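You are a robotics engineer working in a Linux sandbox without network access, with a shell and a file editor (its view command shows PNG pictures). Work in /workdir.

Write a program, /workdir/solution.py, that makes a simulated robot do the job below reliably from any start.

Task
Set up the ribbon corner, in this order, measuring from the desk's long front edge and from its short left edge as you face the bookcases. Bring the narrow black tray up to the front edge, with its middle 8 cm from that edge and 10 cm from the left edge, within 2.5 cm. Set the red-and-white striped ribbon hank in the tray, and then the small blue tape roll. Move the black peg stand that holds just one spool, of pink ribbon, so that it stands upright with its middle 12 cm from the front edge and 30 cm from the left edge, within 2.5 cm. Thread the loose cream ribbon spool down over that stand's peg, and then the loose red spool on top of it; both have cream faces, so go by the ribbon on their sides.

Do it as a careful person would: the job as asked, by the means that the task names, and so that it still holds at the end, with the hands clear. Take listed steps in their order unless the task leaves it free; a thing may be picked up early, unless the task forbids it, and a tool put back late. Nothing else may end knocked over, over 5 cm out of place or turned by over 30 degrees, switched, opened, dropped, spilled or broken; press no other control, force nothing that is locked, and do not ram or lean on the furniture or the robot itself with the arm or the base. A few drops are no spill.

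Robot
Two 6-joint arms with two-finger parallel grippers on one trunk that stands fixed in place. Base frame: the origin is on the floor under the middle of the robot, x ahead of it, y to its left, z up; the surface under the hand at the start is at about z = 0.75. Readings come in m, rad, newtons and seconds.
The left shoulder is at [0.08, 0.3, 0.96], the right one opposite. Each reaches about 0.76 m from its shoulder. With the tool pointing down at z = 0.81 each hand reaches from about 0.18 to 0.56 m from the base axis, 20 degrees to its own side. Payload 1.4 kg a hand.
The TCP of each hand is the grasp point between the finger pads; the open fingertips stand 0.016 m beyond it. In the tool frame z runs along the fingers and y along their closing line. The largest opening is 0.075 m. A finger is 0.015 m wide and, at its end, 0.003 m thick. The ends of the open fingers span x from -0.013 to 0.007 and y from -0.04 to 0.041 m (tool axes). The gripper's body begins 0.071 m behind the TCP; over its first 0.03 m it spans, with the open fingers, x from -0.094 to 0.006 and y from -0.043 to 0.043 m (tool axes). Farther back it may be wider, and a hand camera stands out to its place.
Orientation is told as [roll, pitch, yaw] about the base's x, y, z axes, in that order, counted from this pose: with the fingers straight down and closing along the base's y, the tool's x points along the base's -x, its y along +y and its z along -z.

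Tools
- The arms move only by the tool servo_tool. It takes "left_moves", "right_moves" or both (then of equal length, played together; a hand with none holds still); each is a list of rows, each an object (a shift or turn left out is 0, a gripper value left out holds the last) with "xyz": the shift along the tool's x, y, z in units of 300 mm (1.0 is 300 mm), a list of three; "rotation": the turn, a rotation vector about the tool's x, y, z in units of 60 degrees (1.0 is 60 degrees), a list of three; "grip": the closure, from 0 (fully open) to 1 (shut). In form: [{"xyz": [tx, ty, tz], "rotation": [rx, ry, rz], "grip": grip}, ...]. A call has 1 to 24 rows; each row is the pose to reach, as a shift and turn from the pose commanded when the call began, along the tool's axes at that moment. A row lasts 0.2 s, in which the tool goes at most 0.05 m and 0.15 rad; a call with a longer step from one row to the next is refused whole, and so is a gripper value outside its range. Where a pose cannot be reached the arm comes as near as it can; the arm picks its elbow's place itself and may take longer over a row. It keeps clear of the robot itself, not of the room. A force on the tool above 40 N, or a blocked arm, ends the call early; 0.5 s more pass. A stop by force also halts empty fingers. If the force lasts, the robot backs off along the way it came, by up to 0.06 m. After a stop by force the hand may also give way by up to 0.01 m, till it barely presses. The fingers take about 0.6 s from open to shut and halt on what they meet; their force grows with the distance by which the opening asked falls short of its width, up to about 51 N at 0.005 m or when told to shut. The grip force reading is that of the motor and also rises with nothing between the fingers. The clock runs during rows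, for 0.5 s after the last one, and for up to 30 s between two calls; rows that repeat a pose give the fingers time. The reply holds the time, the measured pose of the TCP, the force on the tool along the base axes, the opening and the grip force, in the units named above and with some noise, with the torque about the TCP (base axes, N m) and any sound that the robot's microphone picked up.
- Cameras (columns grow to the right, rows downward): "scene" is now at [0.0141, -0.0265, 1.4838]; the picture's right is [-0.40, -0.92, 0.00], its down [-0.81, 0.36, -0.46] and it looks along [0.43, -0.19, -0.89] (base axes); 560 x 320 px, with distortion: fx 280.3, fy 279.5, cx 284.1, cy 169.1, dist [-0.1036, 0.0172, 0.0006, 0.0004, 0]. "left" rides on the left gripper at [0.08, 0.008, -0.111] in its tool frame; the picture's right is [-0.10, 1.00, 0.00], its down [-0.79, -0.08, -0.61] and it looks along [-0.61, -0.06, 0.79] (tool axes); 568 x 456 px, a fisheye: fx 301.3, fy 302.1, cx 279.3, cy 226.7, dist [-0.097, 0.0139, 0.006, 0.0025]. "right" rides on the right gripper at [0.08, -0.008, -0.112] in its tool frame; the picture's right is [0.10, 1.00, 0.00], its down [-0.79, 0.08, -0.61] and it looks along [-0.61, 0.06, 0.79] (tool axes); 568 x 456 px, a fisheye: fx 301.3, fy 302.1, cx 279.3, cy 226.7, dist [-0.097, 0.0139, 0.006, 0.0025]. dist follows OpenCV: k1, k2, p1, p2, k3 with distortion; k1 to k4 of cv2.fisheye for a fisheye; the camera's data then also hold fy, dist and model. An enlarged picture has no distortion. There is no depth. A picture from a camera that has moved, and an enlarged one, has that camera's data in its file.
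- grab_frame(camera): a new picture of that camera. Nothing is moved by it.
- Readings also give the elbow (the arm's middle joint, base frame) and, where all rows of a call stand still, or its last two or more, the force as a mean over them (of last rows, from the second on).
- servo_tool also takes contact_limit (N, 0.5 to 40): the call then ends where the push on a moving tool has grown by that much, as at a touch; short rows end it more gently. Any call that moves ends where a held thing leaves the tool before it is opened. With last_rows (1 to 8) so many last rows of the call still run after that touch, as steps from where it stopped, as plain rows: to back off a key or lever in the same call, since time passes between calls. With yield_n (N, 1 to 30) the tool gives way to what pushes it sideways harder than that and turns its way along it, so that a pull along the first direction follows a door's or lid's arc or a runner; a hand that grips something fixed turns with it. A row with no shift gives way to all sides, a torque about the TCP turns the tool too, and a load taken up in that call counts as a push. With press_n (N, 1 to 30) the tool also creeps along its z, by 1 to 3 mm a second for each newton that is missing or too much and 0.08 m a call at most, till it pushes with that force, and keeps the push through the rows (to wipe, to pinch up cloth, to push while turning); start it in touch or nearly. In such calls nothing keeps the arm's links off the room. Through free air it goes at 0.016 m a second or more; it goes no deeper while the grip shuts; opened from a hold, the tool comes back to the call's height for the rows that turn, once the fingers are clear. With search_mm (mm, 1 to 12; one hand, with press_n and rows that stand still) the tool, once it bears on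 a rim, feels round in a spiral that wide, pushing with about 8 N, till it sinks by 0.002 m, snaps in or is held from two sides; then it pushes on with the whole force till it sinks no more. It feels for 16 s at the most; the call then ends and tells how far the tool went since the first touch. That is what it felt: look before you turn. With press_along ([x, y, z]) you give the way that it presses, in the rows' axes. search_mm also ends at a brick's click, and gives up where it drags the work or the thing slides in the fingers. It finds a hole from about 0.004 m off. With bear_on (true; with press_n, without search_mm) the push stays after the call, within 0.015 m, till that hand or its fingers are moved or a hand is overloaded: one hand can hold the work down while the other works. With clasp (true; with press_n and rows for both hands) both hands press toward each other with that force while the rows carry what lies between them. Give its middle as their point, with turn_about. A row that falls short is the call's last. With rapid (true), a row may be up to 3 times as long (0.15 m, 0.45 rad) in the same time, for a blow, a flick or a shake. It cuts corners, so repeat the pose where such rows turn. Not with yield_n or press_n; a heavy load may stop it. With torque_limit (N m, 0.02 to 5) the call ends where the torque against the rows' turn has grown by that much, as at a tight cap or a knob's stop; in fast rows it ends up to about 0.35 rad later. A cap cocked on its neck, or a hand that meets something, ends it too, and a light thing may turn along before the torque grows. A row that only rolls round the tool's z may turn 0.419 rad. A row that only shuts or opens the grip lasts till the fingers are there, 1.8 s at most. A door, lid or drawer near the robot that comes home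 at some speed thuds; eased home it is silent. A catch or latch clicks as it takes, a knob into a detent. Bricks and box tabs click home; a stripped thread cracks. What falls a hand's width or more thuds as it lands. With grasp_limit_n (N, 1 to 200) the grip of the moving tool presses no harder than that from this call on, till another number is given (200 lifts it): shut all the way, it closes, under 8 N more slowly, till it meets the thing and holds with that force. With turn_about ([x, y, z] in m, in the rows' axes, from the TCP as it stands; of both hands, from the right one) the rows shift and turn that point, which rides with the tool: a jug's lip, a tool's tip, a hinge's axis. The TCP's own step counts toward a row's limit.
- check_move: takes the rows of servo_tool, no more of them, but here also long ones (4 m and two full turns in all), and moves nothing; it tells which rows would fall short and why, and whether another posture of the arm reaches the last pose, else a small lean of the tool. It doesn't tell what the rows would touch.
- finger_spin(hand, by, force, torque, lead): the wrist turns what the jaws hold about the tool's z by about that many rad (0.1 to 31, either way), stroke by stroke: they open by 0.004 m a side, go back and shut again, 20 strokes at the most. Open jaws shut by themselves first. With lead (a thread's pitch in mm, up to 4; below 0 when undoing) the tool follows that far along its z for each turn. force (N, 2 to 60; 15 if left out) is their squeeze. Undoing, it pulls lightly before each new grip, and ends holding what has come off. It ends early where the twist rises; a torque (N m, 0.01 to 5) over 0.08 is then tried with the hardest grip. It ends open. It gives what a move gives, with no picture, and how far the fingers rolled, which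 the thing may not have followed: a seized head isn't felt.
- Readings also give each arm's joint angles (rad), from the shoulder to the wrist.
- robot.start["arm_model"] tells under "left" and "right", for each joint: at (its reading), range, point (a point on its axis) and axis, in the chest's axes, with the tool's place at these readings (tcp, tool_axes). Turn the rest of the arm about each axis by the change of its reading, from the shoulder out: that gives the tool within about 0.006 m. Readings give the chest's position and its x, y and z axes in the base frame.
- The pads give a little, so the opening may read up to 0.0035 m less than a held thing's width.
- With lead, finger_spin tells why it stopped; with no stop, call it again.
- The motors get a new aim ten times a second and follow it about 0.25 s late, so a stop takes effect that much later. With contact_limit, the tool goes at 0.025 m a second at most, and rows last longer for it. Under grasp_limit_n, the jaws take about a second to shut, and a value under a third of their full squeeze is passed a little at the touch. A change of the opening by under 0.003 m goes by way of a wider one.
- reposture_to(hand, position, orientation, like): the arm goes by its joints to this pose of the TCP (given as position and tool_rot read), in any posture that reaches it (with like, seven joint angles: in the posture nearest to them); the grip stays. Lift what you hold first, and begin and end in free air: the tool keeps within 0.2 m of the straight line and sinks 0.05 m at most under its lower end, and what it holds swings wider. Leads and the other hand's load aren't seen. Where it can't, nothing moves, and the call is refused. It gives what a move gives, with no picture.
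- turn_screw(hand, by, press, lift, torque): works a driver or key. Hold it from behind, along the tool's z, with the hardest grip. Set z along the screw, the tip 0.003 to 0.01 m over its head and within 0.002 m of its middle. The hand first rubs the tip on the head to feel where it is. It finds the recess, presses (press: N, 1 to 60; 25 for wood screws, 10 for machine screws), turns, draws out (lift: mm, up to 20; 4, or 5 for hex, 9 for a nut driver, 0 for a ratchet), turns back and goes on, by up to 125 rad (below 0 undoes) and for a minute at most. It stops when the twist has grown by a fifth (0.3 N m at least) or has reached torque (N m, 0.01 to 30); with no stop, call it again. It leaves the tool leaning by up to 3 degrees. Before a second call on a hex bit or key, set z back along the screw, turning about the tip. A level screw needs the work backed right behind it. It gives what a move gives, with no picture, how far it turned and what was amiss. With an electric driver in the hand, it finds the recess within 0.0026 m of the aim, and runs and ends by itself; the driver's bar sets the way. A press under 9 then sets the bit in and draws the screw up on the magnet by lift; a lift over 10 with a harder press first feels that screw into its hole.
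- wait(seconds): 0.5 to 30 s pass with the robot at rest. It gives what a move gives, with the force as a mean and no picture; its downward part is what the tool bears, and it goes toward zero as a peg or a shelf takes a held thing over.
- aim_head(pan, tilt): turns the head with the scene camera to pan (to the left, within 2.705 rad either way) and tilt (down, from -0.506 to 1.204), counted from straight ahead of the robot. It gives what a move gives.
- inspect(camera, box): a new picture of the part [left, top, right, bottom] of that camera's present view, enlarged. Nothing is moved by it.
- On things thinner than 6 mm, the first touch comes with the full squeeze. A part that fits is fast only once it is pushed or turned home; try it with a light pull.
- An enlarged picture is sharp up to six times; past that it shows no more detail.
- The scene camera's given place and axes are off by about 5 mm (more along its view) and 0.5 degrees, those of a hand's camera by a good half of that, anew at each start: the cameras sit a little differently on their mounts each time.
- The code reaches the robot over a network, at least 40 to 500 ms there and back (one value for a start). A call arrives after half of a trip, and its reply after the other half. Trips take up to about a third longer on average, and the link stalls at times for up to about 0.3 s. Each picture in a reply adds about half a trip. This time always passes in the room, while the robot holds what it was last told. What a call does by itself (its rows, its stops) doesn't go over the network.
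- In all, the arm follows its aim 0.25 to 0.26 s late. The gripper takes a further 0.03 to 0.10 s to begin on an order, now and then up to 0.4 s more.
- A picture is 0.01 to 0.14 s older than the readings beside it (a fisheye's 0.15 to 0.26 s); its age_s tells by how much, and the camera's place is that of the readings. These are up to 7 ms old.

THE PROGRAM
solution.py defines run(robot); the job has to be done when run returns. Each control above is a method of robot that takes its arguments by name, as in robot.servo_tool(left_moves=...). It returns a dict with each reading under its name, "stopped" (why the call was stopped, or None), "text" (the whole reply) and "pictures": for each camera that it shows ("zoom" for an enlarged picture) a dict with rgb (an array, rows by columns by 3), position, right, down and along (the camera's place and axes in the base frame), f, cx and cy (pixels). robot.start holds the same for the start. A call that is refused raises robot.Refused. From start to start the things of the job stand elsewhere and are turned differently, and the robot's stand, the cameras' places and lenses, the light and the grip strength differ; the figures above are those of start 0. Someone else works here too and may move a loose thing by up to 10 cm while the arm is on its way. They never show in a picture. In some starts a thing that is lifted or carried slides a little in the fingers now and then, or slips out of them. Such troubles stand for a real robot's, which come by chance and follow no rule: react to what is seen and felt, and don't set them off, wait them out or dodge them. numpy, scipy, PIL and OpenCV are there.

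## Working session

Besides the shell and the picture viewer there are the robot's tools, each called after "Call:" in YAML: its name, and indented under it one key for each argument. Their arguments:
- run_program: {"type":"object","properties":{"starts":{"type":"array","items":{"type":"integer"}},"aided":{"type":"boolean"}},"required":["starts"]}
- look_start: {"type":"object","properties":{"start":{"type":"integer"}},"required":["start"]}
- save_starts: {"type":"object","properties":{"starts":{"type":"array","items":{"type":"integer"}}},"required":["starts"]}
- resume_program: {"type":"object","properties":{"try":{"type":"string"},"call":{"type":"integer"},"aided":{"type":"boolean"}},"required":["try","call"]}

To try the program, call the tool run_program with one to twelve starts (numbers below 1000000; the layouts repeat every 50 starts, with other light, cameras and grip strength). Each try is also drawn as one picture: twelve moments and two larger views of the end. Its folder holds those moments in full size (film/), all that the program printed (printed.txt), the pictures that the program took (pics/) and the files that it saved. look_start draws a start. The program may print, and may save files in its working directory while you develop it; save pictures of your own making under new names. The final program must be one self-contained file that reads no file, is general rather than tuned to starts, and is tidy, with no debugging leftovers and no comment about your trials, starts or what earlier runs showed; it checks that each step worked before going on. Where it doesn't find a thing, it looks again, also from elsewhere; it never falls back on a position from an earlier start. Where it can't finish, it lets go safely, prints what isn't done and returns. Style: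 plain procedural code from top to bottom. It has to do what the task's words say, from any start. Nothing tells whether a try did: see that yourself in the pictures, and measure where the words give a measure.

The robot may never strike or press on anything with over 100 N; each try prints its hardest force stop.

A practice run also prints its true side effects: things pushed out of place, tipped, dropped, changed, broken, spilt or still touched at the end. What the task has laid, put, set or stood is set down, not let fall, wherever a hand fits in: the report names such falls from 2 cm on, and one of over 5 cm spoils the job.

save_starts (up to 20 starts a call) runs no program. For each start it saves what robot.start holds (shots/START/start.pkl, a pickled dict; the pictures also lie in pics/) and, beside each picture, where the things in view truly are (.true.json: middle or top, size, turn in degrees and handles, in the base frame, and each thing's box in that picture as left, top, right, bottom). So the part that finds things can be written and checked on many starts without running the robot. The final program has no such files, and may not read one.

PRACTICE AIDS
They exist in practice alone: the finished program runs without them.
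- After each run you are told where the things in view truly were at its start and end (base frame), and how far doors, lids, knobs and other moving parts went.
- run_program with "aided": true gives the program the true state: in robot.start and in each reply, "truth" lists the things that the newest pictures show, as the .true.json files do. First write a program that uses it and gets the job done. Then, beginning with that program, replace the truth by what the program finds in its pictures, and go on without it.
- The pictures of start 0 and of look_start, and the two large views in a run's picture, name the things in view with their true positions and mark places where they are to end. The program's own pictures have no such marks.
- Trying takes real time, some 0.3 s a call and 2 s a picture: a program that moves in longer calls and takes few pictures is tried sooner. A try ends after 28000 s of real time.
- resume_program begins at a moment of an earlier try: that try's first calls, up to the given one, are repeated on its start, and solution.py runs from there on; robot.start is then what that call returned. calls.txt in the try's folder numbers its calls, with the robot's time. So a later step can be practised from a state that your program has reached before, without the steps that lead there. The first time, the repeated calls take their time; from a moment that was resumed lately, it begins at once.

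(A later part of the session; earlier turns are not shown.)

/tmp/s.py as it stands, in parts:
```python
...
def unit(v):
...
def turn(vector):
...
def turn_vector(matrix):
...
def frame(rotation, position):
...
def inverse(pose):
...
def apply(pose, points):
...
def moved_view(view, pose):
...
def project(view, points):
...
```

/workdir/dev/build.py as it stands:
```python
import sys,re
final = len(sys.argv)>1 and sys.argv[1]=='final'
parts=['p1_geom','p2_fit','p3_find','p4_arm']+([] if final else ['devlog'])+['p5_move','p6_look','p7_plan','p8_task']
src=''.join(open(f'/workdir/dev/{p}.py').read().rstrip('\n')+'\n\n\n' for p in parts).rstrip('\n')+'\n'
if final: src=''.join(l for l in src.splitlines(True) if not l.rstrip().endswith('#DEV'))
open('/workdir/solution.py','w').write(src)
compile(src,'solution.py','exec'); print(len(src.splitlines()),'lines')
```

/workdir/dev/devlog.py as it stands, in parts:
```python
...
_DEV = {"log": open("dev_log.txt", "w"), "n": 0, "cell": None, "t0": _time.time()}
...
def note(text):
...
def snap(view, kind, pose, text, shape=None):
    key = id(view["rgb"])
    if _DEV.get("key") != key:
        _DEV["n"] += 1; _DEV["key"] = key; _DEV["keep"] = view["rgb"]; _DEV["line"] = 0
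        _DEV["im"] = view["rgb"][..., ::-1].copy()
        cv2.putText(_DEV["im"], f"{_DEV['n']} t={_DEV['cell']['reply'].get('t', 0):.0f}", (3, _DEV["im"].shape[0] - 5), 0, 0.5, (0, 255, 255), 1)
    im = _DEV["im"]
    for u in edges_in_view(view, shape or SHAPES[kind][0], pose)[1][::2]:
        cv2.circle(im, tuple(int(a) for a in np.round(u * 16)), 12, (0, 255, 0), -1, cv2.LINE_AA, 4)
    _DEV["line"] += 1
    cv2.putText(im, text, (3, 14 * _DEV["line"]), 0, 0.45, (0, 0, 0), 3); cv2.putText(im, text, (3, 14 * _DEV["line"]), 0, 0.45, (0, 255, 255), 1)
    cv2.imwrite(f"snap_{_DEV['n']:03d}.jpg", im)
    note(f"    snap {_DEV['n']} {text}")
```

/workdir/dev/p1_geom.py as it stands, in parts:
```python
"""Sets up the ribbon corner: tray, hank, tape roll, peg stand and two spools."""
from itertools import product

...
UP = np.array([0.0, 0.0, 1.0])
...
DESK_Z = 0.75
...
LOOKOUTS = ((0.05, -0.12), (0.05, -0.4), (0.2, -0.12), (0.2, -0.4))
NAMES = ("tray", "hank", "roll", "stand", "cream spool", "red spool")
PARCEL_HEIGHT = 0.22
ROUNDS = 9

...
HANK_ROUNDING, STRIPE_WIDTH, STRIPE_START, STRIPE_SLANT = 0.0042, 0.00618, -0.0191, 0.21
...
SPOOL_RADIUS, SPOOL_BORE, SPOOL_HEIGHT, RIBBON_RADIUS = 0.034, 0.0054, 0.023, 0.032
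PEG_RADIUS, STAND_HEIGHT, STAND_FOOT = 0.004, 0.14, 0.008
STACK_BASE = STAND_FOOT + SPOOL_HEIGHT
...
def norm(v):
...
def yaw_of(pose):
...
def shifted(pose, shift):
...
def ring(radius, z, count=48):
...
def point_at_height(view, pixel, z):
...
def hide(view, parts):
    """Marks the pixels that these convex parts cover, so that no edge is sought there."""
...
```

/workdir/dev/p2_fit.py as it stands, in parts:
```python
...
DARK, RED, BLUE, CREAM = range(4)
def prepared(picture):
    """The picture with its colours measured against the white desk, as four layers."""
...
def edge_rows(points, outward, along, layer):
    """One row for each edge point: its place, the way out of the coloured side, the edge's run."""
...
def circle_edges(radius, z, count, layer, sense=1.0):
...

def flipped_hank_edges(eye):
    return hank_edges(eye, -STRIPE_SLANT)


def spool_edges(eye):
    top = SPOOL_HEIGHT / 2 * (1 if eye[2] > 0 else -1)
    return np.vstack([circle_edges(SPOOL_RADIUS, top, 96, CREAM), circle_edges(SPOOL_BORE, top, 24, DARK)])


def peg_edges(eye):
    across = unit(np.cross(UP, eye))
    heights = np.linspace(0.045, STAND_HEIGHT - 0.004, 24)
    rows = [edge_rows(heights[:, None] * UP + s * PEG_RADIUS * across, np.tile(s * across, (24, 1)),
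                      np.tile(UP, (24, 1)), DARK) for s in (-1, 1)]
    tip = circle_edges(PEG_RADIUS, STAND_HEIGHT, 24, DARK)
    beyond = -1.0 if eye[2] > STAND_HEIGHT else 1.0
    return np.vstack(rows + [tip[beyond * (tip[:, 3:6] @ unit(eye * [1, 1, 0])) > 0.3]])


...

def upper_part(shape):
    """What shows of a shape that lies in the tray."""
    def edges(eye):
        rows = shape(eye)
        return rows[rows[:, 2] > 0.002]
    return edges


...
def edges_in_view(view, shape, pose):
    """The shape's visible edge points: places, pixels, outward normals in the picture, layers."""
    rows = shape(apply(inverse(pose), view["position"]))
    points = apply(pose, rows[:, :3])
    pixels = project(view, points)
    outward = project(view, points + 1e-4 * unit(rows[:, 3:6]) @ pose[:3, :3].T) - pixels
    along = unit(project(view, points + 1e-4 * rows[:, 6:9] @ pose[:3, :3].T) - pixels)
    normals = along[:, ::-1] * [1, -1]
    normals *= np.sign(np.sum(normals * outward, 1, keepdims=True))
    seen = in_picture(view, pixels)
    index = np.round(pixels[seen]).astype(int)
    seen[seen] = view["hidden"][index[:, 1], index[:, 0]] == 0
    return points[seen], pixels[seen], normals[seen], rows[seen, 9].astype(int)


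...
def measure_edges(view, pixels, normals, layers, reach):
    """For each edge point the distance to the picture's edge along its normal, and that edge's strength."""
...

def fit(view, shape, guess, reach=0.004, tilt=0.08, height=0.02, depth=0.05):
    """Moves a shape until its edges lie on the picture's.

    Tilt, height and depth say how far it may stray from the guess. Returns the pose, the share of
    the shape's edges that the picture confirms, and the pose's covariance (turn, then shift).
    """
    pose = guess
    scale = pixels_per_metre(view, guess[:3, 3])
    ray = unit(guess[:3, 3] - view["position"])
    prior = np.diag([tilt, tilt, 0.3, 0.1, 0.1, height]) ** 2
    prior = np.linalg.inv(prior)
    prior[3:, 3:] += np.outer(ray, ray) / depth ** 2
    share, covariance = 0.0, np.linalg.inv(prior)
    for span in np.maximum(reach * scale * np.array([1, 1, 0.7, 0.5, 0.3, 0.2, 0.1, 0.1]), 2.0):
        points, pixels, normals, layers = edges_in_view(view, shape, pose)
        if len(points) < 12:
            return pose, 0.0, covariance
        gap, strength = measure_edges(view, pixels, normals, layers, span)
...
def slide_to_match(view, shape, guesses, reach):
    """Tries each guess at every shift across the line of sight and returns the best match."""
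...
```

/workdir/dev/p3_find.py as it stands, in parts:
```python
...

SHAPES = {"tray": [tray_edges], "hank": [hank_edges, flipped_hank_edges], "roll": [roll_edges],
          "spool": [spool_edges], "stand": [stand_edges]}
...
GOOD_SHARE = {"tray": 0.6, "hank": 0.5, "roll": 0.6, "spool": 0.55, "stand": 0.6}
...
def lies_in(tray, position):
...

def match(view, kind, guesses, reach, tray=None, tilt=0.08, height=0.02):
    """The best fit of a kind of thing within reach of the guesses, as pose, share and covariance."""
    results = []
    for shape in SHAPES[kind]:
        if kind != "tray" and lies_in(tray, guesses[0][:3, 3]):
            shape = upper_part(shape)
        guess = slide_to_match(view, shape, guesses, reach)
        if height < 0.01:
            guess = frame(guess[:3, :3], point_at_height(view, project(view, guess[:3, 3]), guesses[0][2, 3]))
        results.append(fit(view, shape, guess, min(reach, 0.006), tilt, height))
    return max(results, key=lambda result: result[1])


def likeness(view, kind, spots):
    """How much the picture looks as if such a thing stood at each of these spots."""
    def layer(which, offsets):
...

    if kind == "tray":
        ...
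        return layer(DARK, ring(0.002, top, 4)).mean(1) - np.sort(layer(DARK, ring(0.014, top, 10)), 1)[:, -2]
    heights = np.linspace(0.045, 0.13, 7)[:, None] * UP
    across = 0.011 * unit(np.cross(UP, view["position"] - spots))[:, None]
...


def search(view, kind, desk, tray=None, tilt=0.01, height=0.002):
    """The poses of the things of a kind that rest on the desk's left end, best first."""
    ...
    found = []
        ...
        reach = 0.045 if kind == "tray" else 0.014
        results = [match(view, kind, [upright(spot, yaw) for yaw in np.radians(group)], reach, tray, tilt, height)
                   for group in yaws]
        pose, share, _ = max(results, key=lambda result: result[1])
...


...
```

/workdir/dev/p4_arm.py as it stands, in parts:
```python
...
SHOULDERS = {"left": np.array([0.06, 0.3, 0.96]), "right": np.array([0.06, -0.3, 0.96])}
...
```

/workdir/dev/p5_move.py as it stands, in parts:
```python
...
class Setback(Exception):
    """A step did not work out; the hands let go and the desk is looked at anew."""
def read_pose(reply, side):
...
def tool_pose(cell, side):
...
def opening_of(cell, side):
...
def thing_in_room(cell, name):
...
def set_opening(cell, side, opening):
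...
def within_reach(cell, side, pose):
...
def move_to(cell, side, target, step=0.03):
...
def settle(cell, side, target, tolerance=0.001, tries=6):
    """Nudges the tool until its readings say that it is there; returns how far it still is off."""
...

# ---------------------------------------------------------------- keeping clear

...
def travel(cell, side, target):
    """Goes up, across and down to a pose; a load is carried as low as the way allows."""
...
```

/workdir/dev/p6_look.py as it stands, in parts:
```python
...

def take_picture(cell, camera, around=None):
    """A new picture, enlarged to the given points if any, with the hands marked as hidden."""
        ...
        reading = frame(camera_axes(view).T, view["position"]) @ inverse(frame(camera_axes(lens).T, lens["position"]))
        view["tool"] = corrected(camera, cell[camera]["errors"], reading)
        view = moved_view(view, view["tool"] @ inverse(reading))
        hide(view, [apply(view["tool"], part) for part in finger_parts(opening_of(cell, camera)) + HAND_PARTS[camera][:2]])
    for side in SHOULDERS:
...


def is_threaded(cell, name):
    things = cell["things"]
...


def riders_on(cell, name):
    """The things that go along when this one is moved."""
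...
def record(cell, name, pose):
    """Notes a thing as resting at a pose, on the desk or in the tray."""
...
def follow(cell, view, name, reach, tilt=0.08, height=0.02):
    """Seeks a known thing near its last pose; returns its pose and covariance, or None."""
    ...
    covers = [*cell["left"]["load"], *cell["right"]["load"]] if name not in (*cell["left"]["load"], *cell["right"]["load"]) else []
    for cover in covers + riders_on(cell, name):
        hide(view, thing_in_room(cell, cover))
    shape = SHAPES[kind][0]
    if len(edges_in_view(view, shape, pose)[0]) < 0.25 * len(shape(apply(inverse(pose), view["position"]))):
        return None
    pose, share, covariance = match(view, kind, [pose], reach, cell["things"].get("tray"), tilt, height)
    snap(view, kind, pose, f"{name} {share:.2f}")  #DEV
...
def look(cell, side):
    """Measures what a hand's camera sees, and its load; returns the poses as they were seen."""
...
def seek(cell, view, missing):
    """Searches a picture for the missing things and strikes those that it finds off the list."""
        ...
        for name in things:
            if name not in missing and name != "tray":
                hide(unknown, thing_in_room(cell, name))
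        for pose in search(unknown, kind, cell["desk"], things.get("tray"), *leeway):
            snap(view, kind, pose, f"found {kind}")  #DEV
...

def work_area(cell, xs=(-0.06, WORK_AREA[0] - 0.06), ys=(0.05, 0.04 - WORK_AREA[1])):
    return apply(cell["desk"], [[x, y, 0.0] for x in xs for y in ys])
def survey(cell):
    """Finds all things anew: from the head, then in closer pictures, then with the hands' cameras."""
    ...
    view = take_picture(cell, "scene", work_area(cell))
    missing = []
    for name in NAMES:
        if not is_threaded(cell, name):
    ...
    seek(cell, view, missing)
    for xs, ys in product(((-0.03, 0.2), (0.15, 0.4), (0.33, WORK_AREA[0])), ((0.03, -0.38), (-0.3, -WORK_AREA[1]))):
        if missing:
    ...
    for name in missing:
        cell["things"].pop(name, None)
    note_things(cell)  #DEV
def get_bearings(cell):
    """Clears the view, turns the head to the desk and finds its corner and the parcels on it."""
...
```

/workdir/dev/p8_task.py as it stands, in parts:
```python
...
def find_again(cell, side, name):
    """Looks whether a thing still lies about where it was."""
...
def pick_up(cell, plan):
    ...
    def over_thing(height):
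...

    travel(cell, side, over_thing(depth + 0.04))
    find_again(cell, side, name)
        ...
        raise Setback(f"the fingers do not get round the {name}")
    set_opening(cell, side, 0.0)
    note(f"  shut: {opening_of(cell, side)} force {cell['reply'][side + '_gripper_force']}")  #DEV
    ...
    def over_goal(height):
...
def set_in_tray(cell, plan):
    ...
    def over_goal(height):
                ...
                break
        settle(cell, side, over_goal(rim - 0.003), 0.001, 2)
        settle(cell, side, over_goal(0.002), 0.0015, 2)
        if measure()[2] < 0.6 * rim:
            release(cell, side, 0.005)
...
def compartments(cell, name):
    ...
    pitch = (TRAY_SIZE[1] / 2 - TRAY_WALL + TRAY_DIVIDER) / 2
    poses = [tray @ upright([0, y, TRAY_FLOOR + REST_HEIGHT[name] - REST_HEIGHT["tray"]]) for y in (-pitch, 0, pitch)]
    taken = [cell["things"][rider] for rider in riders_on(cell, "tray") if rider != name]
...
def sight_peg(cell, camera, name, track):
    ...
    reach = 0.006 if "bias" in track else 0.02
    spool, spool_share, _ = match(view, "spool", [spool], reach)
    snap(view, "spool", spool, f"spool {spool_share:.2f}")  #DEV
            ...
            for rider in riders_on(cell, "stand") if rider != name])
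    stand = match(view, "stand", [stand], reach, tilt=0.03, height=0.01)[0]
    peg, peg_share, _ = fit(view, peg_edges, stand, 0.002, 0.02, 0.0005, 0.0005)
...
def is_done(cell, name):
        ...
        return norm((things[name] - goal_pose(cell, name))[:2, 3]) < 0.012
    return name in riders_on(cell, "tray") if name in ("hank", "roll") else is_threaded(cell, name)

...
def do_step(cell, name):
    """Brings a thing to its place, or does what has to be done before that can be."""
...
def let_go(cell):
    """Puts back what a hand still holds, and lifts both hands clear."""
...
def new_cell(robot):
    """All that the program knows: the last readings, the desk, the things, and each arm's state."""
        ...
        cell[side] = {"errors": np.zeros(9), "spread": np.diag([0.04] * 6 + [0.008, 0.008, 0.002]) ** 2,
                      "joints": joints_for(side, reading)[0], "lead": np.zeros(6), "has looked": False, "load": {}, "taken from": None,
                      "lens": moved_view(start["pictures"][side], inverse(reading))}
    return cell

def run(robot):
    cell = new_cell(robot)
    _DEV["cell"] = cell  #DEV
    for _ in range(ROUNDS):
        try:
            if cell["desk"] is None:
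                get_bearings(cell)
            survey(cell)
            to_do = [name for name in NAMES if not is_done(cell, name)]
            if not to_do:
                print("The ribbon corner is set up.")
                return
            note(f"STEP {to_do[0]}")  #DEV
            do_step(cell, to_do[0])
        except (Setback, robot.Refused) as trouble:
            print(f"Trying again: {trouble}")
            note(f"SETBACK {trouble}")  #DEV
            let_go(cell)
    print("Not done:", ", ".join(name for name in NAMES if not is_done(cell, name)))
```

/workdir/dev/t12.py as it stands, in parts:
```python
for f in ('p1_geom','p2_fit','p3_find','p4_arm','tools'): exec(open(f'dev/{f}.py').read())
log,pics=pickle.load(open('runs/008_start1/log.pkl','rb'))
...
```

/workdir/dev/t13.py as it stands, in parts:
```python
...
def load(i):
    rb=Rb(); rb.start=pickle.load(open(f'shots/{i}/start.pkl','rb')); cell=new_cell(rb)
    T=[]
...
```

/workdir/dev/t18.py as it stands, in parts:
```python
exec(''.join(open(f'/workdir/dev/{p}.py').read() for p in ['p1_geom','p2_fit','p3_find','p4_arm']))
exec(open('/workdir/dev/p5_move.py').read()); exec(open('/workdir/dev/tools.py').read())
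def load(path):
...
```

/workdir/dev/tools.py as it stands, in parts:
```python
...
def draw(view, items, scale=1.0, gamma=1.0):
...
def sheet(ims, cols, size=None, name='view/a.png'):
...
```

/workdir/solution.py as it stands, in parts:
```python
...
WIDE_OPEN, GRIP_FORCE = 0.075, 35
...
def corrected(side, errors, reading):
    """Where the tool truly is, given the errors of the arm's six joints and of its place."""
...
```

View /workdir/view/a.png

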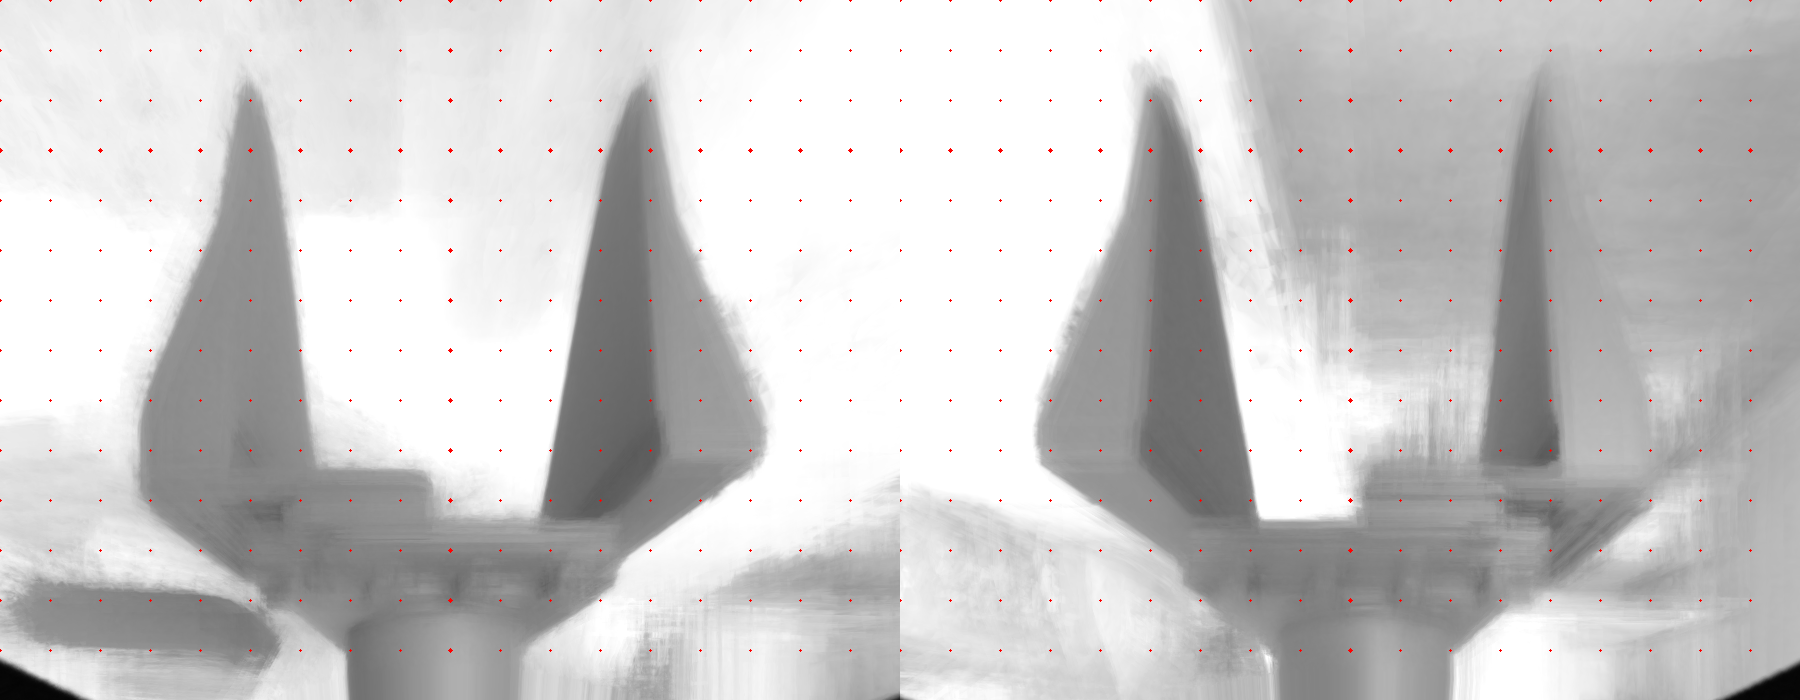

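```bash
cd /workdir; python3 - <<'E'
p='dev/p2_fit.py'; s=open(p).read()
s=s.replace('''def fit(view, shape, guess, reach=0.004, tilt=0.08, height=0.02, depth=0.05):
    """Moves a shape until its edges lie on the picture's.

    Tilt, height and depth say how far it may stray from the guess. Returns the pose, the share of
    the shape's edges that the picture confirms, and the pose's covariance (turn, then shift).
    """''','''def fit(view, shape, guess, reach=0.004, tilt=0.08, height=0.02, depth=0.05, spin=0.3):
    """Moves a shape until its edges lie on the picture's.

    Tilt, height, depth and spin say how far it may stray from the guess. Returns the pose, the share
    of the shape's edges that the picture confirms, and the pose's covariance (turn, then shift).
    """''')
s=s.replace("np.diag([tilt, tilt, 0.3, 0.1, 0.1, height])","np.diag([tilt, tilt, spin, 0.1, 0.1, height])")
open(p,'w').write(s)
E
cat > dev/t20.py <<'E'
for f in ('p1_geom','p2_fit','p3_find','p4_arm','p5_move','tools'): exec(open(f'dev/{f}.py').read())
views=[]
for side in ('right','left'):
    for i in range(40):
        d=pickle.load(open(f'shots/{i}/start.pkl','rb')); v=prepared(d['pictures'][side])
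        views.append((side,moved_view(v,inverse(read_pose(d,side)))))
print(np.mean([v['position']*[1,1 if s=='right' else -1,1] for s,v in views],0),np.std([v['position']*[1,1 if s=='right' else -1,1] for s,v in views],0))
ZO=np.array([0.013,0.008,0.0,-0.008,-0.016,-0.024,-0.032,-0.04,-0.048])
YO=np.interp(-ZO,[-.014,-.01,-.006,.002,.01,.018,.026,.034,.05],[.040,.042,.0428,.044,.0455,.048,.0513,.055,.061])
ZI=np.array([0.016,0.008,0.0,-0.01,-0.02,-0.03])
XI=np.array([-0.003,-0.008,-0.014,-0.022,-0.031,-0.040])
# separate tables for near and far finger
tab={'yo':np.array([YO,YO]),'xi':np.array([XI,XI]),'body':-0.0725}
def curves(tab):
    out=[]
    for k,s in enumerate((-1,1)):
        out.append((np.c_[0*ZO+0.006,s*tab['yo'][k],ZO],[0,s,0]))
        out.append((np.c_[tab['xi'][k],0*ZI+s*0.0385,ZI],[-1,0,0]))
    out.append((np.array([[0.004,0.0,tab['body']],[0.004,0.014,tab['body']]]),[0,0,1]))
    return out
def make(tab,side,n=4):
    rows=[];ids=[]
    for c,(P,o) in enumerate(curves(tab)):
        m=n if c<4 else 12
        for i in range(len(P)-1):
            for t in (np.arange(m)+0.5)/m:
                rows.append([*(P[i]+t*(P[i+1]-P[i])),*o,*unit(P[i+1]-P[i]),DARK]); ids.append((c,i+t))
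    rows=np.array(rows)
    if side=='left': rows[:,[1,4,7]]*=-1
    return rows,np.array(ids)
poses=[np.eye(4)]*len(views)
for it in range(7):
    res=[];shares=[];new=[]
    for (side,v),g in zip(views,poses):
        rows,ids=make(tab,side); shape=lambda eye:rows
        pose,share,cov=fit(v,shape,np.eye(4),0.005,0.004,0.004,0.004,0.004); new.append(pose); shares.append(share)
        pts,px,n,l=edges_in_view(v,shape,pose); gap,st=measure_edges(v,px,n,l,5)
        per=np.sum((project(v,pts+1e-4*rows[:,3:6])-px)*n,1)/1e-4
        res.append(np.where(st>1.5,gap/per,np.nan))
    poses=new; M=np.array([np.r_[turn_vector(p[:3,:3]),p[:3,3]]*([1]*6 if s=='right' else [-1,1,-1,1,-1,1]) for p,(s,v) in zip(poses,views)])
    mean=M.mean(0); r=np.nanmedian(res,0)
    print(it,'share',np.round(np.percentile(shares,[0,10,50,90]),2),'mean',np.round(mean*1e3,2),'std',np.round(M.std(0)*1e3,2),'res',np.abs(r).mean()*1e3)
    def knots(c,nk):
        t=ids[ids[:,0]==c,1]; A=np.maximum(0,1-np.abs(t[:,None]-np.arange(nk))); y=r[ids[:,0]==c]; ok=np.isfinite(y)
        return np.linalg.lstsq(np.vstack([A[ok],0.2*np.eye(nk)]),np.r_[y[ok],np.zeros(nk)],rcond=None)[0]
    for k,s in enumerate((-1,1)):
        tab['yo'][k]+=knots(2*k,len(ZO)); tab['xi'][k]-=knots(2*k+1,len(ZI))
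    tab['body']+=np.nanmedian(r[ids[:,0]==4])
    # move the mean mount error into the table
    rows,_=make(tab,'right'); v=views[0][1]; Mm=frame(turn(mean[:3]),mean[3:]); pts=rows[:,:3]; px=project(v,pts)
    n=unit(project(v,pts+1e-4*rows[:,6:9])-px)[:,::-1]*[1,-1]; per=np.sum((project(v,pts+1e-4*rows[:,3:6])-px)*n,1)/1e-4
    r=np.sum((project(v,apply(Mm,pts))-px)*n,1)/per
    for k,s in enumerate((-1,1)):
        tab['yo'][k]+=knots(2*k,len(ZO)); tab['xi'][k]-=knots(2*k+1,len(ZI))
    tab['body']+=np.nanmedian(r[ids[:,0]==4])
print(tab); print(M[0]*1e3,M[40]*1e3); print(np.round(shares,2))
sheet([draw(views[i][1],[(lambda eye:make(tab,views[i][0])[0],poses[i])],1.3) for i in (0,40,5,47)],2)
E
python3 dev/t20.py
```

```text
[ 0.0801 -0.0078 -0.112 ] [0.0004 0.0004 0.0003]
0 share [0.25 0.43 0.56 0.66] mean [-0.26 -1.    0.15 -0.44  0.09  0.1 ] std [0.98 0.74 0.55 2.79 1.84 2.48] res 2.0754024721588866
1 share [0.27 0.71 0.92 0.98] mean [-0.67 -1.04  0.25  0.22 -0.03 -0.61] std [1.57 1.02 0.72 2.69 1.76 2.55] res 0.2855085178504435
2 share [0.29 0.71 0.94 1.  ] mean [-0.34 -0.22  0.12  0.05 -0.   -0.11] std [1.9  1.1  0.87 2.73 1.78 2.55] res 0.05082307303379221
3 share [0.32 0.71 0.94 0.99] mean [-0.16 -0.02  0.04  0.01 -0.   -0.01] std [1.94 1.1  0.89 2.73 1.78 2.55] res 0.04257211460187976
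4 share [0.32 0.71 0.94 0.99] mean [-0.12 -0.01  0.03  0.01 -0.   -0.01] std [1.94 1.11 0.89 2.73 1.78 2.55] res 0.040915336512880415
5 share [0.32 0.71 0.94 0.99] mean [-0.1  -0.    0.02  0.01 -0.   -0.01] std [1.95 1.11 0.89 2.73 1.78 2.55] res 0.04094712691822109
6 share [0.32 0.71 0.94 0.99] mean [-0.1  -0.01  0.02  0.01 -0.   -0.01] std [1.95 1.11 0.89 2.73 1.78 2.55] res 0.040033040209494
{'yo': array([[0.0409, 0.0418, 0.0433, 0.0445, 0.047 , 0.0505, 0.0537, 0.0571, 0.0604],
       [0.0407, 0.0416, 0.0431, 0.0443, 0.0468, 0.0503, 0.0536, 0.057 , 0.0603]]), 'xi': array([[-0.0093, -0.0167, -0.0225, -0.0279, -0.0338, -0.0395],
       [-0.0083, -0.0156, -0.022 , -0.0285, -0.0353, -0.042 ]]), 'body': np.float64(-0.07314770169436428)}
[ 2.1434 -0.7125 -0.9722  2.1592  3.1075  2.0024] [-1.7022 -0.5697  0.751  -1.549   0.9925  3.7258]
[0.99 0.92 0.97 1.   0.97 1.   0.98 0.97 1.   0.99 0.92 0.97 1.   0.97 0.91 0.42 0.98 0.97 0.99 1.   0.96 0.98 0.95 0.99 0.97 0.79 0.97 1.   0.99 1.   0.99 0.98 0.99
 1.   0.98 0.94 0.97 0.99 0.98 0.98 0.83 0.84 0.95 0.84 0.84 0.81 0.99 0.99 0.97 0.72 0.79 0.88 0.8  0.66 0.68 0.91 0.91 0.68 0.93 0.41 0.99 0.99 0.79 0.32 0.89 0.78
 0.64 0.77 0.86 0.77 0.88 0.9  0.75 0.59 0.79 0.92 0.78 0.94 0.82 0.78]
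```

View /workdir/view/a.png

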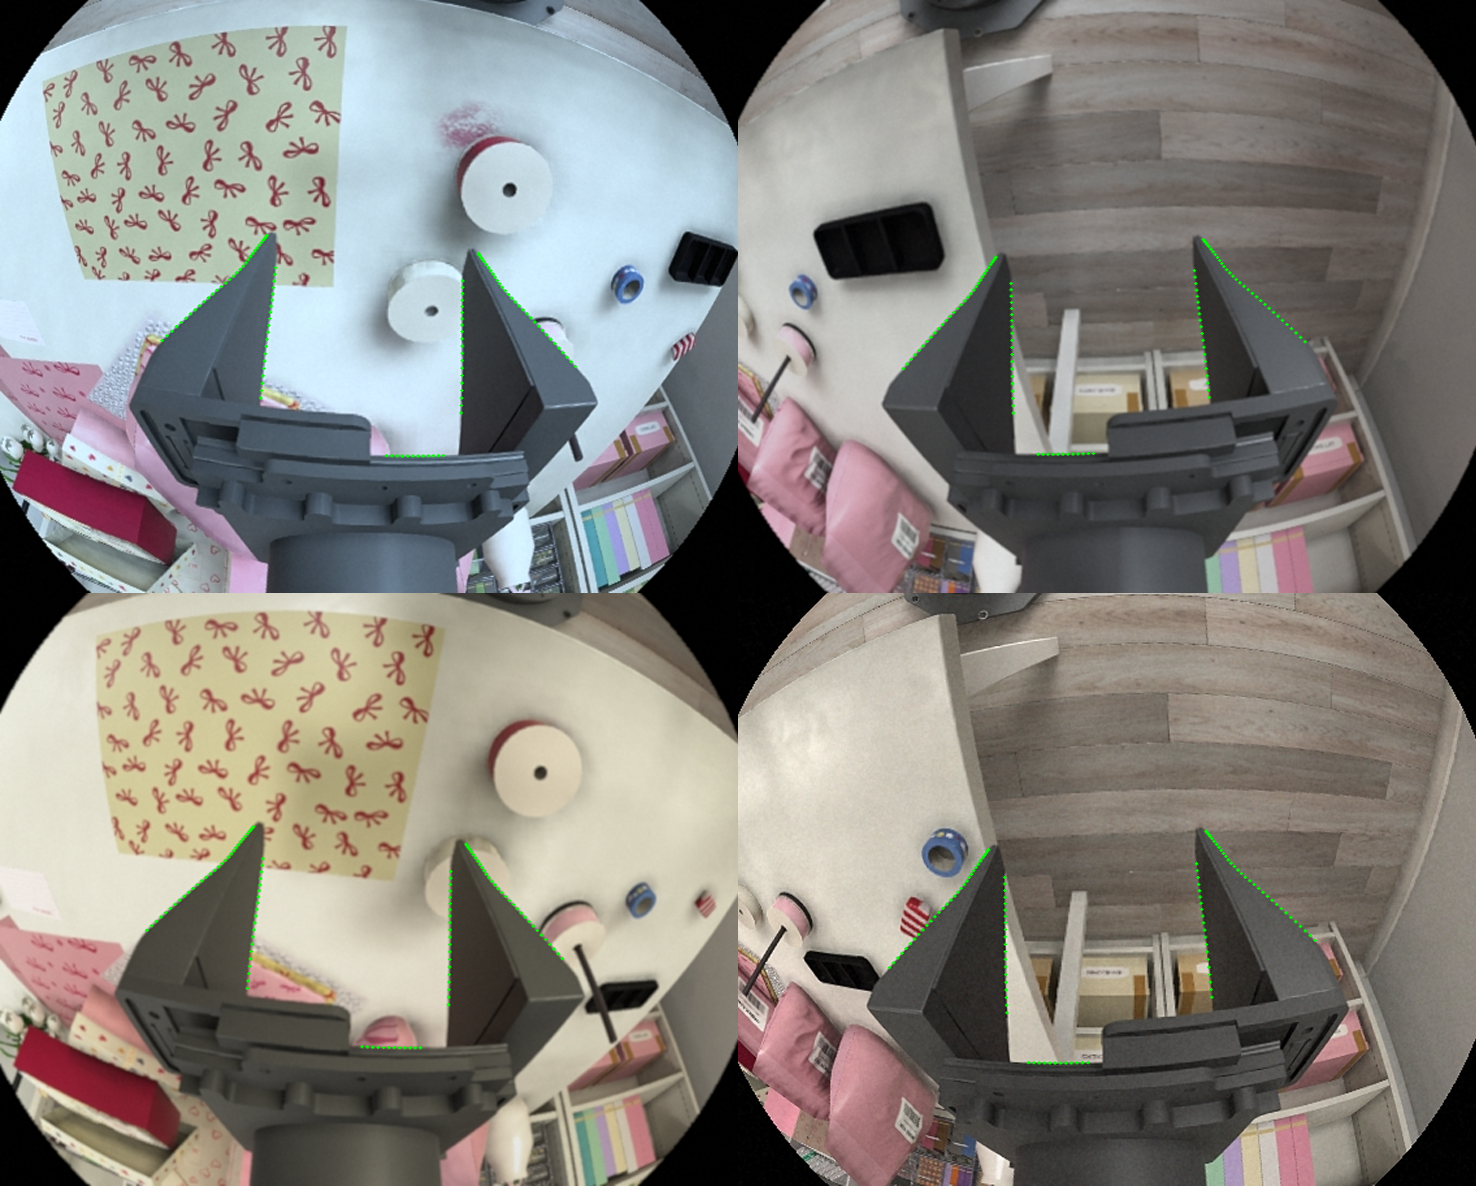

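```bash
cd /workdir; cat > dev/t21.py <<'E'
exec(open('dev/t20.py').read().split('ZO=')[0])
from scipy.optimize import least_squares
def curves(p):
    outer=np.c_[[0.006]*4,p[:4],[0.013,-0.008,-0.016,-0.048]]; inner=np.c_[p[4:7],p[7:10],[0.016,0.002,-0.03]]
    return [(outer*[1,s,1],[0,s,0]) for s in (-1,1)]+[(inner*[1,s,1],[-1,0,0]) for s in (-1,1)]+[(np.array([[0.004,0,p[10]],[0.004,0.014,p[10]]]),[0,0,1])]
def make(p,side):
    rows=[]
    for P,o in curves(p):
        for a,b in zip(P,P[1:]):
            for t in (np.arange(12)+0.5)/12: rows.append([*(a+t*(b-a)),*o,*unit(b-a),DARK])
    rows=np.array(rows)
    if side=='left': rows[:,[1,4,7]]*=-1
    return rows
p=np.array([0.0408,0.0444,0.0469,0.0604,-0.009,-0.021,-0.041,0.0385,0.0385,0.0385,-0.0731])
for it in range(6):
    data=[];M=[];shares=[]
    for side,v in views:
        rows=make(p,side); shape=lambda eye:rows
        pose,share,cov=fit(v,shape,np.eye(4),0.005,0.004,0.004,0.004,0.004); shares.append(share)
        pts,px,n,l=edges_in_view(v,shape,pose); gap,st=measure_edges(v,px,n,l,3)
        M.append(np.r_[turn_vector(pose[:3,:3]),pose[:3,3]]*([1]*6 if side=='right' else [-1,1,-1,1,-1,1]))
        if share>0.7: data.append((side,v,pose,px+gap[:,None]*n,n,st>1.5))
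    M=np.array(M); mean=M[np.array(shares)>0.7].mean(0)
    def fix(side):
        m=mean*([1]*6 if side=='right' else [-1,1,-1,1,-1,1]); return inverse(frame(turn(m[:3]),m[3:]))
    def res(q):
        R={s:make(q,s)[:,:3] for s in SHOULDERS}
        return np.concatenate([(np.sum((project(v,apply(pose@fix(s),R[s]))-t)*n,1))[ok] for s,v,pose,t,n,ok in data])
    r=least_squares(res,p,x_scale=1e-3,loss='soft_l1',f_scale=0.3); p=r.x
    print(np.round(np.percentile(shares,[0,10,50,90]),2),np.round(mean*1e3,2),np.round(M.std(0)*1e3,2),np.median(np.abs(r.fun)),np.round(p,5))
print(M[0]*1e3,M[40]*1e3)
E
python3 dev/t21.py; grep "in hand" runs/009_start0/dev_log.txt
```

```text
[ 0.0801 -0.0078 -0.112 ] [0.0004 0.0004 0.0003]
[0.45 0.7  0.94 0.99] [-0.87  0.17  0.55  0.11  0.01 -0.08] [1.85 0.91 0.9  2.73 1.78 2.65] 0.13121977365443319 [ 0.041   0.0445  0.0469  0.0605 -0.0062 -0.0188 -0.0464  0.038   0.0381  0.0397 -0.0731]
[0.45 0.7  0.94 1.  ] [-0.24  0.05  0.07  0.02 -0.05  0.02] [1.83 0.97 0.94 2.74 1.78 2.66] 0.13213128131761678 [ 0.041   0.0445  0.0469  0.0605 -0.0068 -0.0191 -0.048   0.0381  0.0381  0.0401 -0.0731]
[0.45 0.69 0.94 0.99] [-0.36 -0.   -0.02  0.03 -0.05 -0.03] [1.81 0.97 0.93 2.74 1.78 2.66] 0.1353325387993723 [ 0.041   0.0445  0.047   0.0605 -0.0071 -0.0193 -0.0481  0.0382  0.0382  0.0401 -0.0731]
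[0.45 0.69 0.94 0.99] [-0.45 -0.01 -0.    0.01 -0.04 -0.  ] [1.81 0.96 0.93 2.74 1.78 2.66] 0.13513316224943794 [ 0.041   0.0445  0.047   0.0605 -0.0071 -0.0193 -0.0482  0.0382  0.0382  0.0401 -0.0731]
[0.45 0.69 0.94 0.99] [-0.45 -0.01 -0.01  0.01 -0.04 -0.  ] [1.81 0.96 0.93 2.74 1.78 2.66] 0.13503668147726902 [ 0.041   0.0445  0.047   0.0605 -0.0071 -0.0193 -0.0481  0.0382  0.0382  0.0401 -0.0731]
[0.45 0.69 0.94 0.99] [-0.45 -0.   -0.    0.01 -0.04 -0.  ] [1.81 0.96 0.93 2.74 1.78 2.66] 0.13483257271839932 [ 0.041   0.0445  0.047   0.0605 -0.0071 -0.0193 -0.0482  0.0382  0.0382  0.0401 -0.0731]
[ 1.631  -0.5724 -1.4309  2.0834  3.0758  2.041 ] [-1.9468 -0.7336  0.8353 -1.6589  0.9864  3.7705]
  34.7    in hand tray: [ 0.2 -0.9  0.1] rot [-0.  -0.1  0. ] at [ 0.9 -0.9 12. ]
  40.0    in hand tray: [ 0.  -0.1  0.1] rot [ 0. -0.  0.] at [ 0.9 -0.9 12.1]
  43.5    in hand tray: [ 0.   0.  -0.1] rot [ 0.1  0.  -0. ] at [ 1.  -0.9 12.1]
  82.0    in hand hank: [ 0.8 -1.9  0.2] rot [ 1.2 -0.4  1.2] at [ 4.7 -1.9 13.8]
  90.1    in hand hank: [ 1.1  0.6 -1.7] rot [-1.   0.4 -0.9] at [ 5.8 -1.3 12.1]
  96.3    in hand hank: [ 0.  -0.4  0.1] rot [1.  0.  0.9] at [ 5.8 -1.7 12.2]
 100.9    in hand hank: [ 1.   1.3 -1.7] rot [ 6.3  0.3 17.2] at [ 6.8 -0.4 10.5]
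 140.0    in hand roll: [-0.3  2.6 -1.3] rot [-2.   1.6 -4.6] at [ 4.   2.6 10.6]
 148.0    in hand roll: [ 1.2 -0.1 -1.9] rot [1.7 1.4 3.6] at [5.2 2.5 8.7]
 156.9    in hand roll: [ 0.1  0.1 -0.4] rot [-1.2 -0.5 -2.8] at [5.3 2.5 8.3]
 165.4    in hand roll: [-0.1 -0.1  0. ] rot [-1.2  0.1 -2.9] at [5.3 2.4 8.4]
 171.3    in hand roll: [-1.7  0.2  2.4] rot [-0.3 -1.1 -2. ] at [ 3.6  2.6 10.7]
 215.4    in hand stand: [ 0.1  2.1 -0.1] rot [-0.1  0.1 -1.4] at [ 52.2   2.1 108. ]
 220.2    in hand stand: [ 0. -0.  0.] rot [-0.4  0.2 -0.7] at [ 52.2   2.1 108. ]
 223.6    in hand stand: [-0.1  0.2 -0.5] rot [-0.4 -0.3 -0.3] at [ 52.1   2.3 107.5]
```

```bash
cd /workdir; python3 - <<'E'
def sub(p,a,b,n=1):
    s=open(p).read(); assert a in s,(p,a); open(p,'w').write(s.replace(a,b) if n==0 else s.replace(a,b,n))
def between(p,a,b,new):
    s=open(p).read(); i=s.index(a); j=s.index(b,i) if b else len(s); open(p,'w').write(s[:i]+new+s[j:])
sub('dev/p1_geom.py','from itertools import product','from functools import partial\nfrom itertools import product')
sub('dev/p1_geom.py','NAMES = ("tray", "hank", "roll", "stand", "cream spool", "red spool")','SPOOLS = ("cream spool", "red spool")\nNAMES = ("tray", "hank", "roll", "stand", *SPOOLS)')
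sub('dev/p1_geom.py','ROUNDS = 9','ROUNDS = 12')
between('dev/p2_fit.py','def flipped_hank_edges','def spool_edges','')
between('dev/p2_fit.py','def peg_edges','def upper_part','''def peg_edges(eye, threaded=0):
    across = unit(np.cross(UP, eye))
    heights = np.linspace(0.045 + threaded * SPOOL_HEIGHT, STAND_HEIGHT - 0.004, 24)
    rows = [edge_rows(heights[:, None] * UP + s * PEG_RADIUS * across, np.tile(s * across, (24, 1)),
                      np.tile(UP, (24, 1)), DARK) for s in (-1, 1)]
    tip = circle_edges(PEG_RADIUS, STAND_HEIGHT, 24, DARK)
    beyond = -1.0 if eye[2] > STAND_HEIGHT else 1.0
    return np.vstack(rows + [tip[beyond * (tip[:, 3:6] @ unit(eye * [1, 1, 0])) > 0.3]])


def stand_edges(eye, threaded=0):
    """The peg, the foot and, while nothing is threaded on top of it, the pink spool's face."""
    foot = circle_edges(SPOOL_RADIUS, 0.0, 72, DARK)
    rows = [peg_edges(eye, threaded), foot[np.sum(foot[:, 3:6] * unit(eye - foot[:, :3]), 1) > 0.2]]
    return np.vstack(rows + [circle_edges(SPOOL_RADIUS, STACK_BASE, 72, CREAM)] * (threaded == 0))


def finger_edges(side):
    """The outline of the wide open fingers and of the gripper's body, as the hand's own camera sees it."""
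    outer = np.array([[6.0, 41.0, 13.0], [6.0, 44.5, -8.0], [6.0, 47.0, -16.0], [6.0, 60.5, -48.0]]) / 1000
    inner = np.array([[-7.1, 38.2, 16.0], [-19.3, 38.2, 2.0], [-48.2, 40.1, -30.0]]) / 1000
    body = np.array([[4.0, 0.0, -73.1], [4.0, 14.0 if side == "right" else -14.0, -73.1]]) / 1000
    lines = [(body, UP)] + [(line * [1, s, 1], out) for s in (-1, 1) for line, out in ((outer, [0, s, 0]), (inner, [-1, 0, 0]))]
    return np.vstack([edge_rows(np.linspace(a, b, 12, endpoint=False), np.tile(out, (12, 1)), np.tile(unit(b - a), (12, 1)), DARK)
                      for line, out in lines for a, b in zip(line, line[1:])])


''')
between('dev/p3_find.py','SHAPES = {','REST_HEIGHT','')
between('dev/p3_find.py','def match(','def likeness','''def is_threaded(things, name):
    return (name in SPOOLS and name in things and "stand" in things
            and norm(things[name][:2, 3] - things["stand"][:2, 3]) < 0.012 and things[name][2, 3] > DESK_Z + STACK_BASE)


def shapes_of(kind, position, things):
    """The shapes that a kind of thing may show at a position among these things."""
    if kind == "stand":
        return [partial(stand_edges, threaded=sum(is_threaded(things, name) for name in SPOOLS))]
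    shapes = {"tray": [tray_edges], "roll": [roll_edges], "spool": [spool_edges],
              "hank": [partial(hank_edges, slant=slant) for slant in (STRIPE_SLANT, -STRIPE_SLANT)]}[kind]
    return [upper_part(shape) for shape in shapes] if kind != "tray" and lies_in(things.get("tray"), position) else shapes


def match(view, kind, guesses, reach, things, tilt=0.08, height=0.02):
    """The best fit of a kind of thing within reach of the guesses, as pose, share and covariance."""
    results = []
    for shape in shapes_of(kind, guesses[0][:3, 3], things):
        guess = slide_to_match(view, shape, guesses, reach)
        if height < 0.01:
            guess = frame(guess[:3, :3], point_at_height(view, project(view, guess[:3, 3]), guesses[0][2, 3]))
        result = fit(view, shape, guess, min(reach, 0.006), tilt, height, spin=0.3 if kind in ("tray", "hank") else 0.001)
        results.append((result[1] - 0.6 * abs(yaw_of(result[0] @ inverse(guess))), result))
    return max(results, key=lambda result: result[0])[1]


''')
sub('dev/p3_find.py','def search(view, kind, desk, tray=None,','def search(view, kind, desk, things,')
sub('dev/p3_find.py','reach, tray, tilt, height)\n                   for group','reach, things, tilt, height)\n                   for group')
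sub('dev/p3_find.py','''    heights = np.linspace(0.045, 0.13, 7)[:, None] * UP''','''    heights = np.linspace(0.045, 0.13, 7)[:, None] * UP''')
sub('dev/devlog.py','shape or SHAPES[kind][0]','shape or shapes_of(kind, pose[:3, 3], _DEV["cell"]["things"])[0]')
p='dev/p6_look.py'
sub(p,'''        view["tool"] = corrected(camera, cell[camera]["errors"], reading)
        view = moved_view(view, view["tool"] @ inverse(reading))
''','''        if around is None and opening_of(cell, camera) > WIDE_OPEN - 0.0005:
            learn_mount(cell[camera], moved_view(view, inverse(reading)), finger_edges(camera))
        view["tool"] = corrected(camera, cell[camera]["errors"], reading)
        view = moved_view(view, view["tool"] @ inverse(reading @ cell[camera]["mount"]))
''')
sub(p,'def take_picture(','''def learn_mount(arm, view, outline):
    """Finds how a hand's camera sits on its mount from the fingers in its picture; the clearest picture counts."""
    mount, share, _ = fit(view, lambda eye: outline, np.eye(4), 0.005, 0.004, 0.004, 0.004, 0.004)
    if share > arm["mount share"]:
        arm["mount"], arm["mount share"] = mount, share
        note(f"   mount {np.round(mount[:3, 3] * 1e3, 2)} share {share:.2f}")  #DEV


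def take_picture(''')
between(p,'def is_threaded','def riders_on','')
sub(p,'is_threaded(cell, ','is_threaded(cell["things"], ',0)
sub(p,'is_threaded(cell["things"], rider)','is_threaded(things, rider)')
sub(p,'''    for cover in covers + riders_on(cell, name):
        hide(view, thing_in_room(cell, cover))
    shape = SHAPES[kind][0]
''','''    for cover in covers + (riders_on(cell, name) if name == "tray" else []):
        hide(view, thing_in_room(cell, cover))
    shape = shapes_of(kind, pose[:3, 3], cell["things"])[0]
''')
sub(p,'reach, cell["things"].get("tray"), tilt','reach, cell["things"], tilt')
sub(p,'cell["desk"], things.get("tray"), *leeway','cell["desk"], things, *leeway')
sub(p,'if name not in missing and name != "tray":','if name not in missing and name != "tray" and not is_threaded(things, name):')
sub(p,'''def work_area(''','''def count_stack(cell):
    """Sees by the height of the top face how many of the loose spools are on the stand."""
    things = cell["things"]
    view = take_picture(cell, "scene", apply(things["stand"], np.vstack([ring(0.05, 0.0), ring(0.05, 0.1)])))
    seats = [shifted(things["stand"], UP * (STACK_BASE + (level - 0.5) * SPOOL_HEIGHT)) for level in range(3)]
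    shares = [fit(view, spool_edges, seat, 0.003, 0.01, 0.001, 0.001, 0.001)[1] for seat in seats]
    snap(view, "spool", seats[np.argmax(shares)], f"stack {np.round(shares, 2)}")  #DEV
    for level, name in enumerate(SPOOLS, 1) if max(shares) > GOOD_SHARE["spool"] else []:
        if level <= np.argmax(shares):
            things[name] = seats[level]
        elif is_threaded(things, name):
            del things[name]


def work_area(''')
between(p,'    missing = []\n','    for xs, ys in product','''    things, missing = cell["things"], []
    for name in NAMES:
        if name == SPOOLS[0] and "stand" not in missing and any(is_threaded(things, spool) for spool in SPOOLS):
            count_stack(cell)
        if not is_threaded(things, name):
            result = name in things and follow(cell, view, name, 0.02, 0.01, 0.002)
            if result:
                record(cell, name, result[0])
            else:
                missing.append(name)
    seek(cell, view, missing)
''')
sub(p,'cell["things"].pop(name, None)','things.pop(name, None)')
p='dev/p8_task.py'
sub(p,'is_threaded(cell, name)','is_threaded(things, name)')
sub(p,'match(view, "spool", [spool], reach)','match(view, "spool", [spool], reach, {})')
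sub(p,'match(view, "stand", [stand], reach, tilt=0.03','match(view, "stand", [stand], reach, {}, tilt=0.03')
between(p,'    travel(cell, side, over_thing(depth + 0.04))','    set_opening(cell, side, 0.0)','''    def miss(height):
        return (inverse(tool_pose(cell, side)) @ over_thing(height))[:3, 3]

    travel(cell, side, over_thing(depth + 0.04))
    find_again(cell, side, name)
    move_to(cell, side, over_thing(depth + 0.015), 0.015)
    find_again(cell, side, name)
    set_opening(cell, side, plan["opening"])
    for _ in range(8):
        settle(cell, side, over_thing(depth + 0.005), 0.0012)
        find_again(cell, side, name)
        note(f"  over rim: miss {np.round(miss(depth + 0.005) * 1e3, 1)}")  #DEV
        if abs(miss(depth + 0.005)[1]) > (plan["opening"] - plan["width"]) / 6 or norm(miss(depth + 0.005)) > 0.004:
            continue
        if lower(cell, side, over_thing(depth - 0.005)) and lower(cell, side, over_thing(0.001)):
            settle(cell, side, over_thing(0.0), 0.002, 2)
            seen = name in look(cell, side)
            note(f"  at grip: seen={seen} miss {np.round(miss(0.0) * 1e3, 1)}")  #DEV
            if seen and norm(miss(0.0)) < 0.005:
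                break
        move_to(cell, side, shifted(tool_pose(cell, side), UP * depth), 0.015)
    else:
        raise Setback(f"the fingers do not get round the {name}")
''')
sub(p,'''"lead": np.zeros(6), "has looked": False,''','''"lead": np.zeros(6),
                      "mount": np.eye(4), "mount share": 0.6, "has looked": False,''')
between(p,'def run(robot)',None,'''def run(robot):
    if "left" not in robot.start.get("pictures", {}): robot.start["pictures"] = {side: robot.grab_frame(camera=side)["pictures"][side] for side in SHOULDERS}  #DEV
    cell = new_cell(robot)
    _DEV["cell"] = cell  #DEV
    for rounds_left in range(ROUNDS, -1, -1):
        try:
            if cell["desk"] is None:
                get_bearings(cell)
            survey(cell)
            to_do = [name for name in NAMES if not is_done(cell, name)]
            if not to_do:
                print("The ribbon corner is set up.")
                return
            if rounds_left:
                note(f"STEP {to_do[0]}")  #DEV
                do_step(cell, to_do[0])
        except (Setback, robot.Refused) as trouble:
            print(f"Trying again: {trouble}")
            note(f"SETBACK {trouble}")  #DEV
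            let_go(cell)
    print("Not done:", ", ".join(name for name in NAMES if not is_done(cell, name)))
''')
sub('dev/p5_move.py','''# ---------------------------------------------------------------- keeping clear''','''def lower(cell, side, target):
    """Goes slowly down to a pose; says whether it got there or something holds the tool up."""
    move_to(cell, side, target, 0.005)
    held_up = tool_pose(cell, side)[2, 3] - within_reach(cell, side, target)[2, 3]
    note(f"  lower {side} miss={np.round((target - tool_pose(cell, side))[:3, 3] * 1e3, 1)} F={cell['reply'][side + '_wrist_force']}")  #DEV
    return held_up < 0.0035


# ---------------------------------------------------------------- keeping clear''')
sub('dev/p8_task.py','''        settle(cell, side, over_goal(rim - 0.003), 0.001, 2)
        settle(cell, side, over_goal(0.002), 0.0015, 2)
''','''        if lower(cell, side, over_goal(rim - 0.005)):
            lower(cell, side, over_goal(0.002))
''')
E
sed -i 's/^ROUNDS = 12/ROUNDS = 7/' dev/p1_geom.py; python3 dev/build.py; grep -n "SHAPES\|flipped" solution.py
```

```text
1550 lines
```

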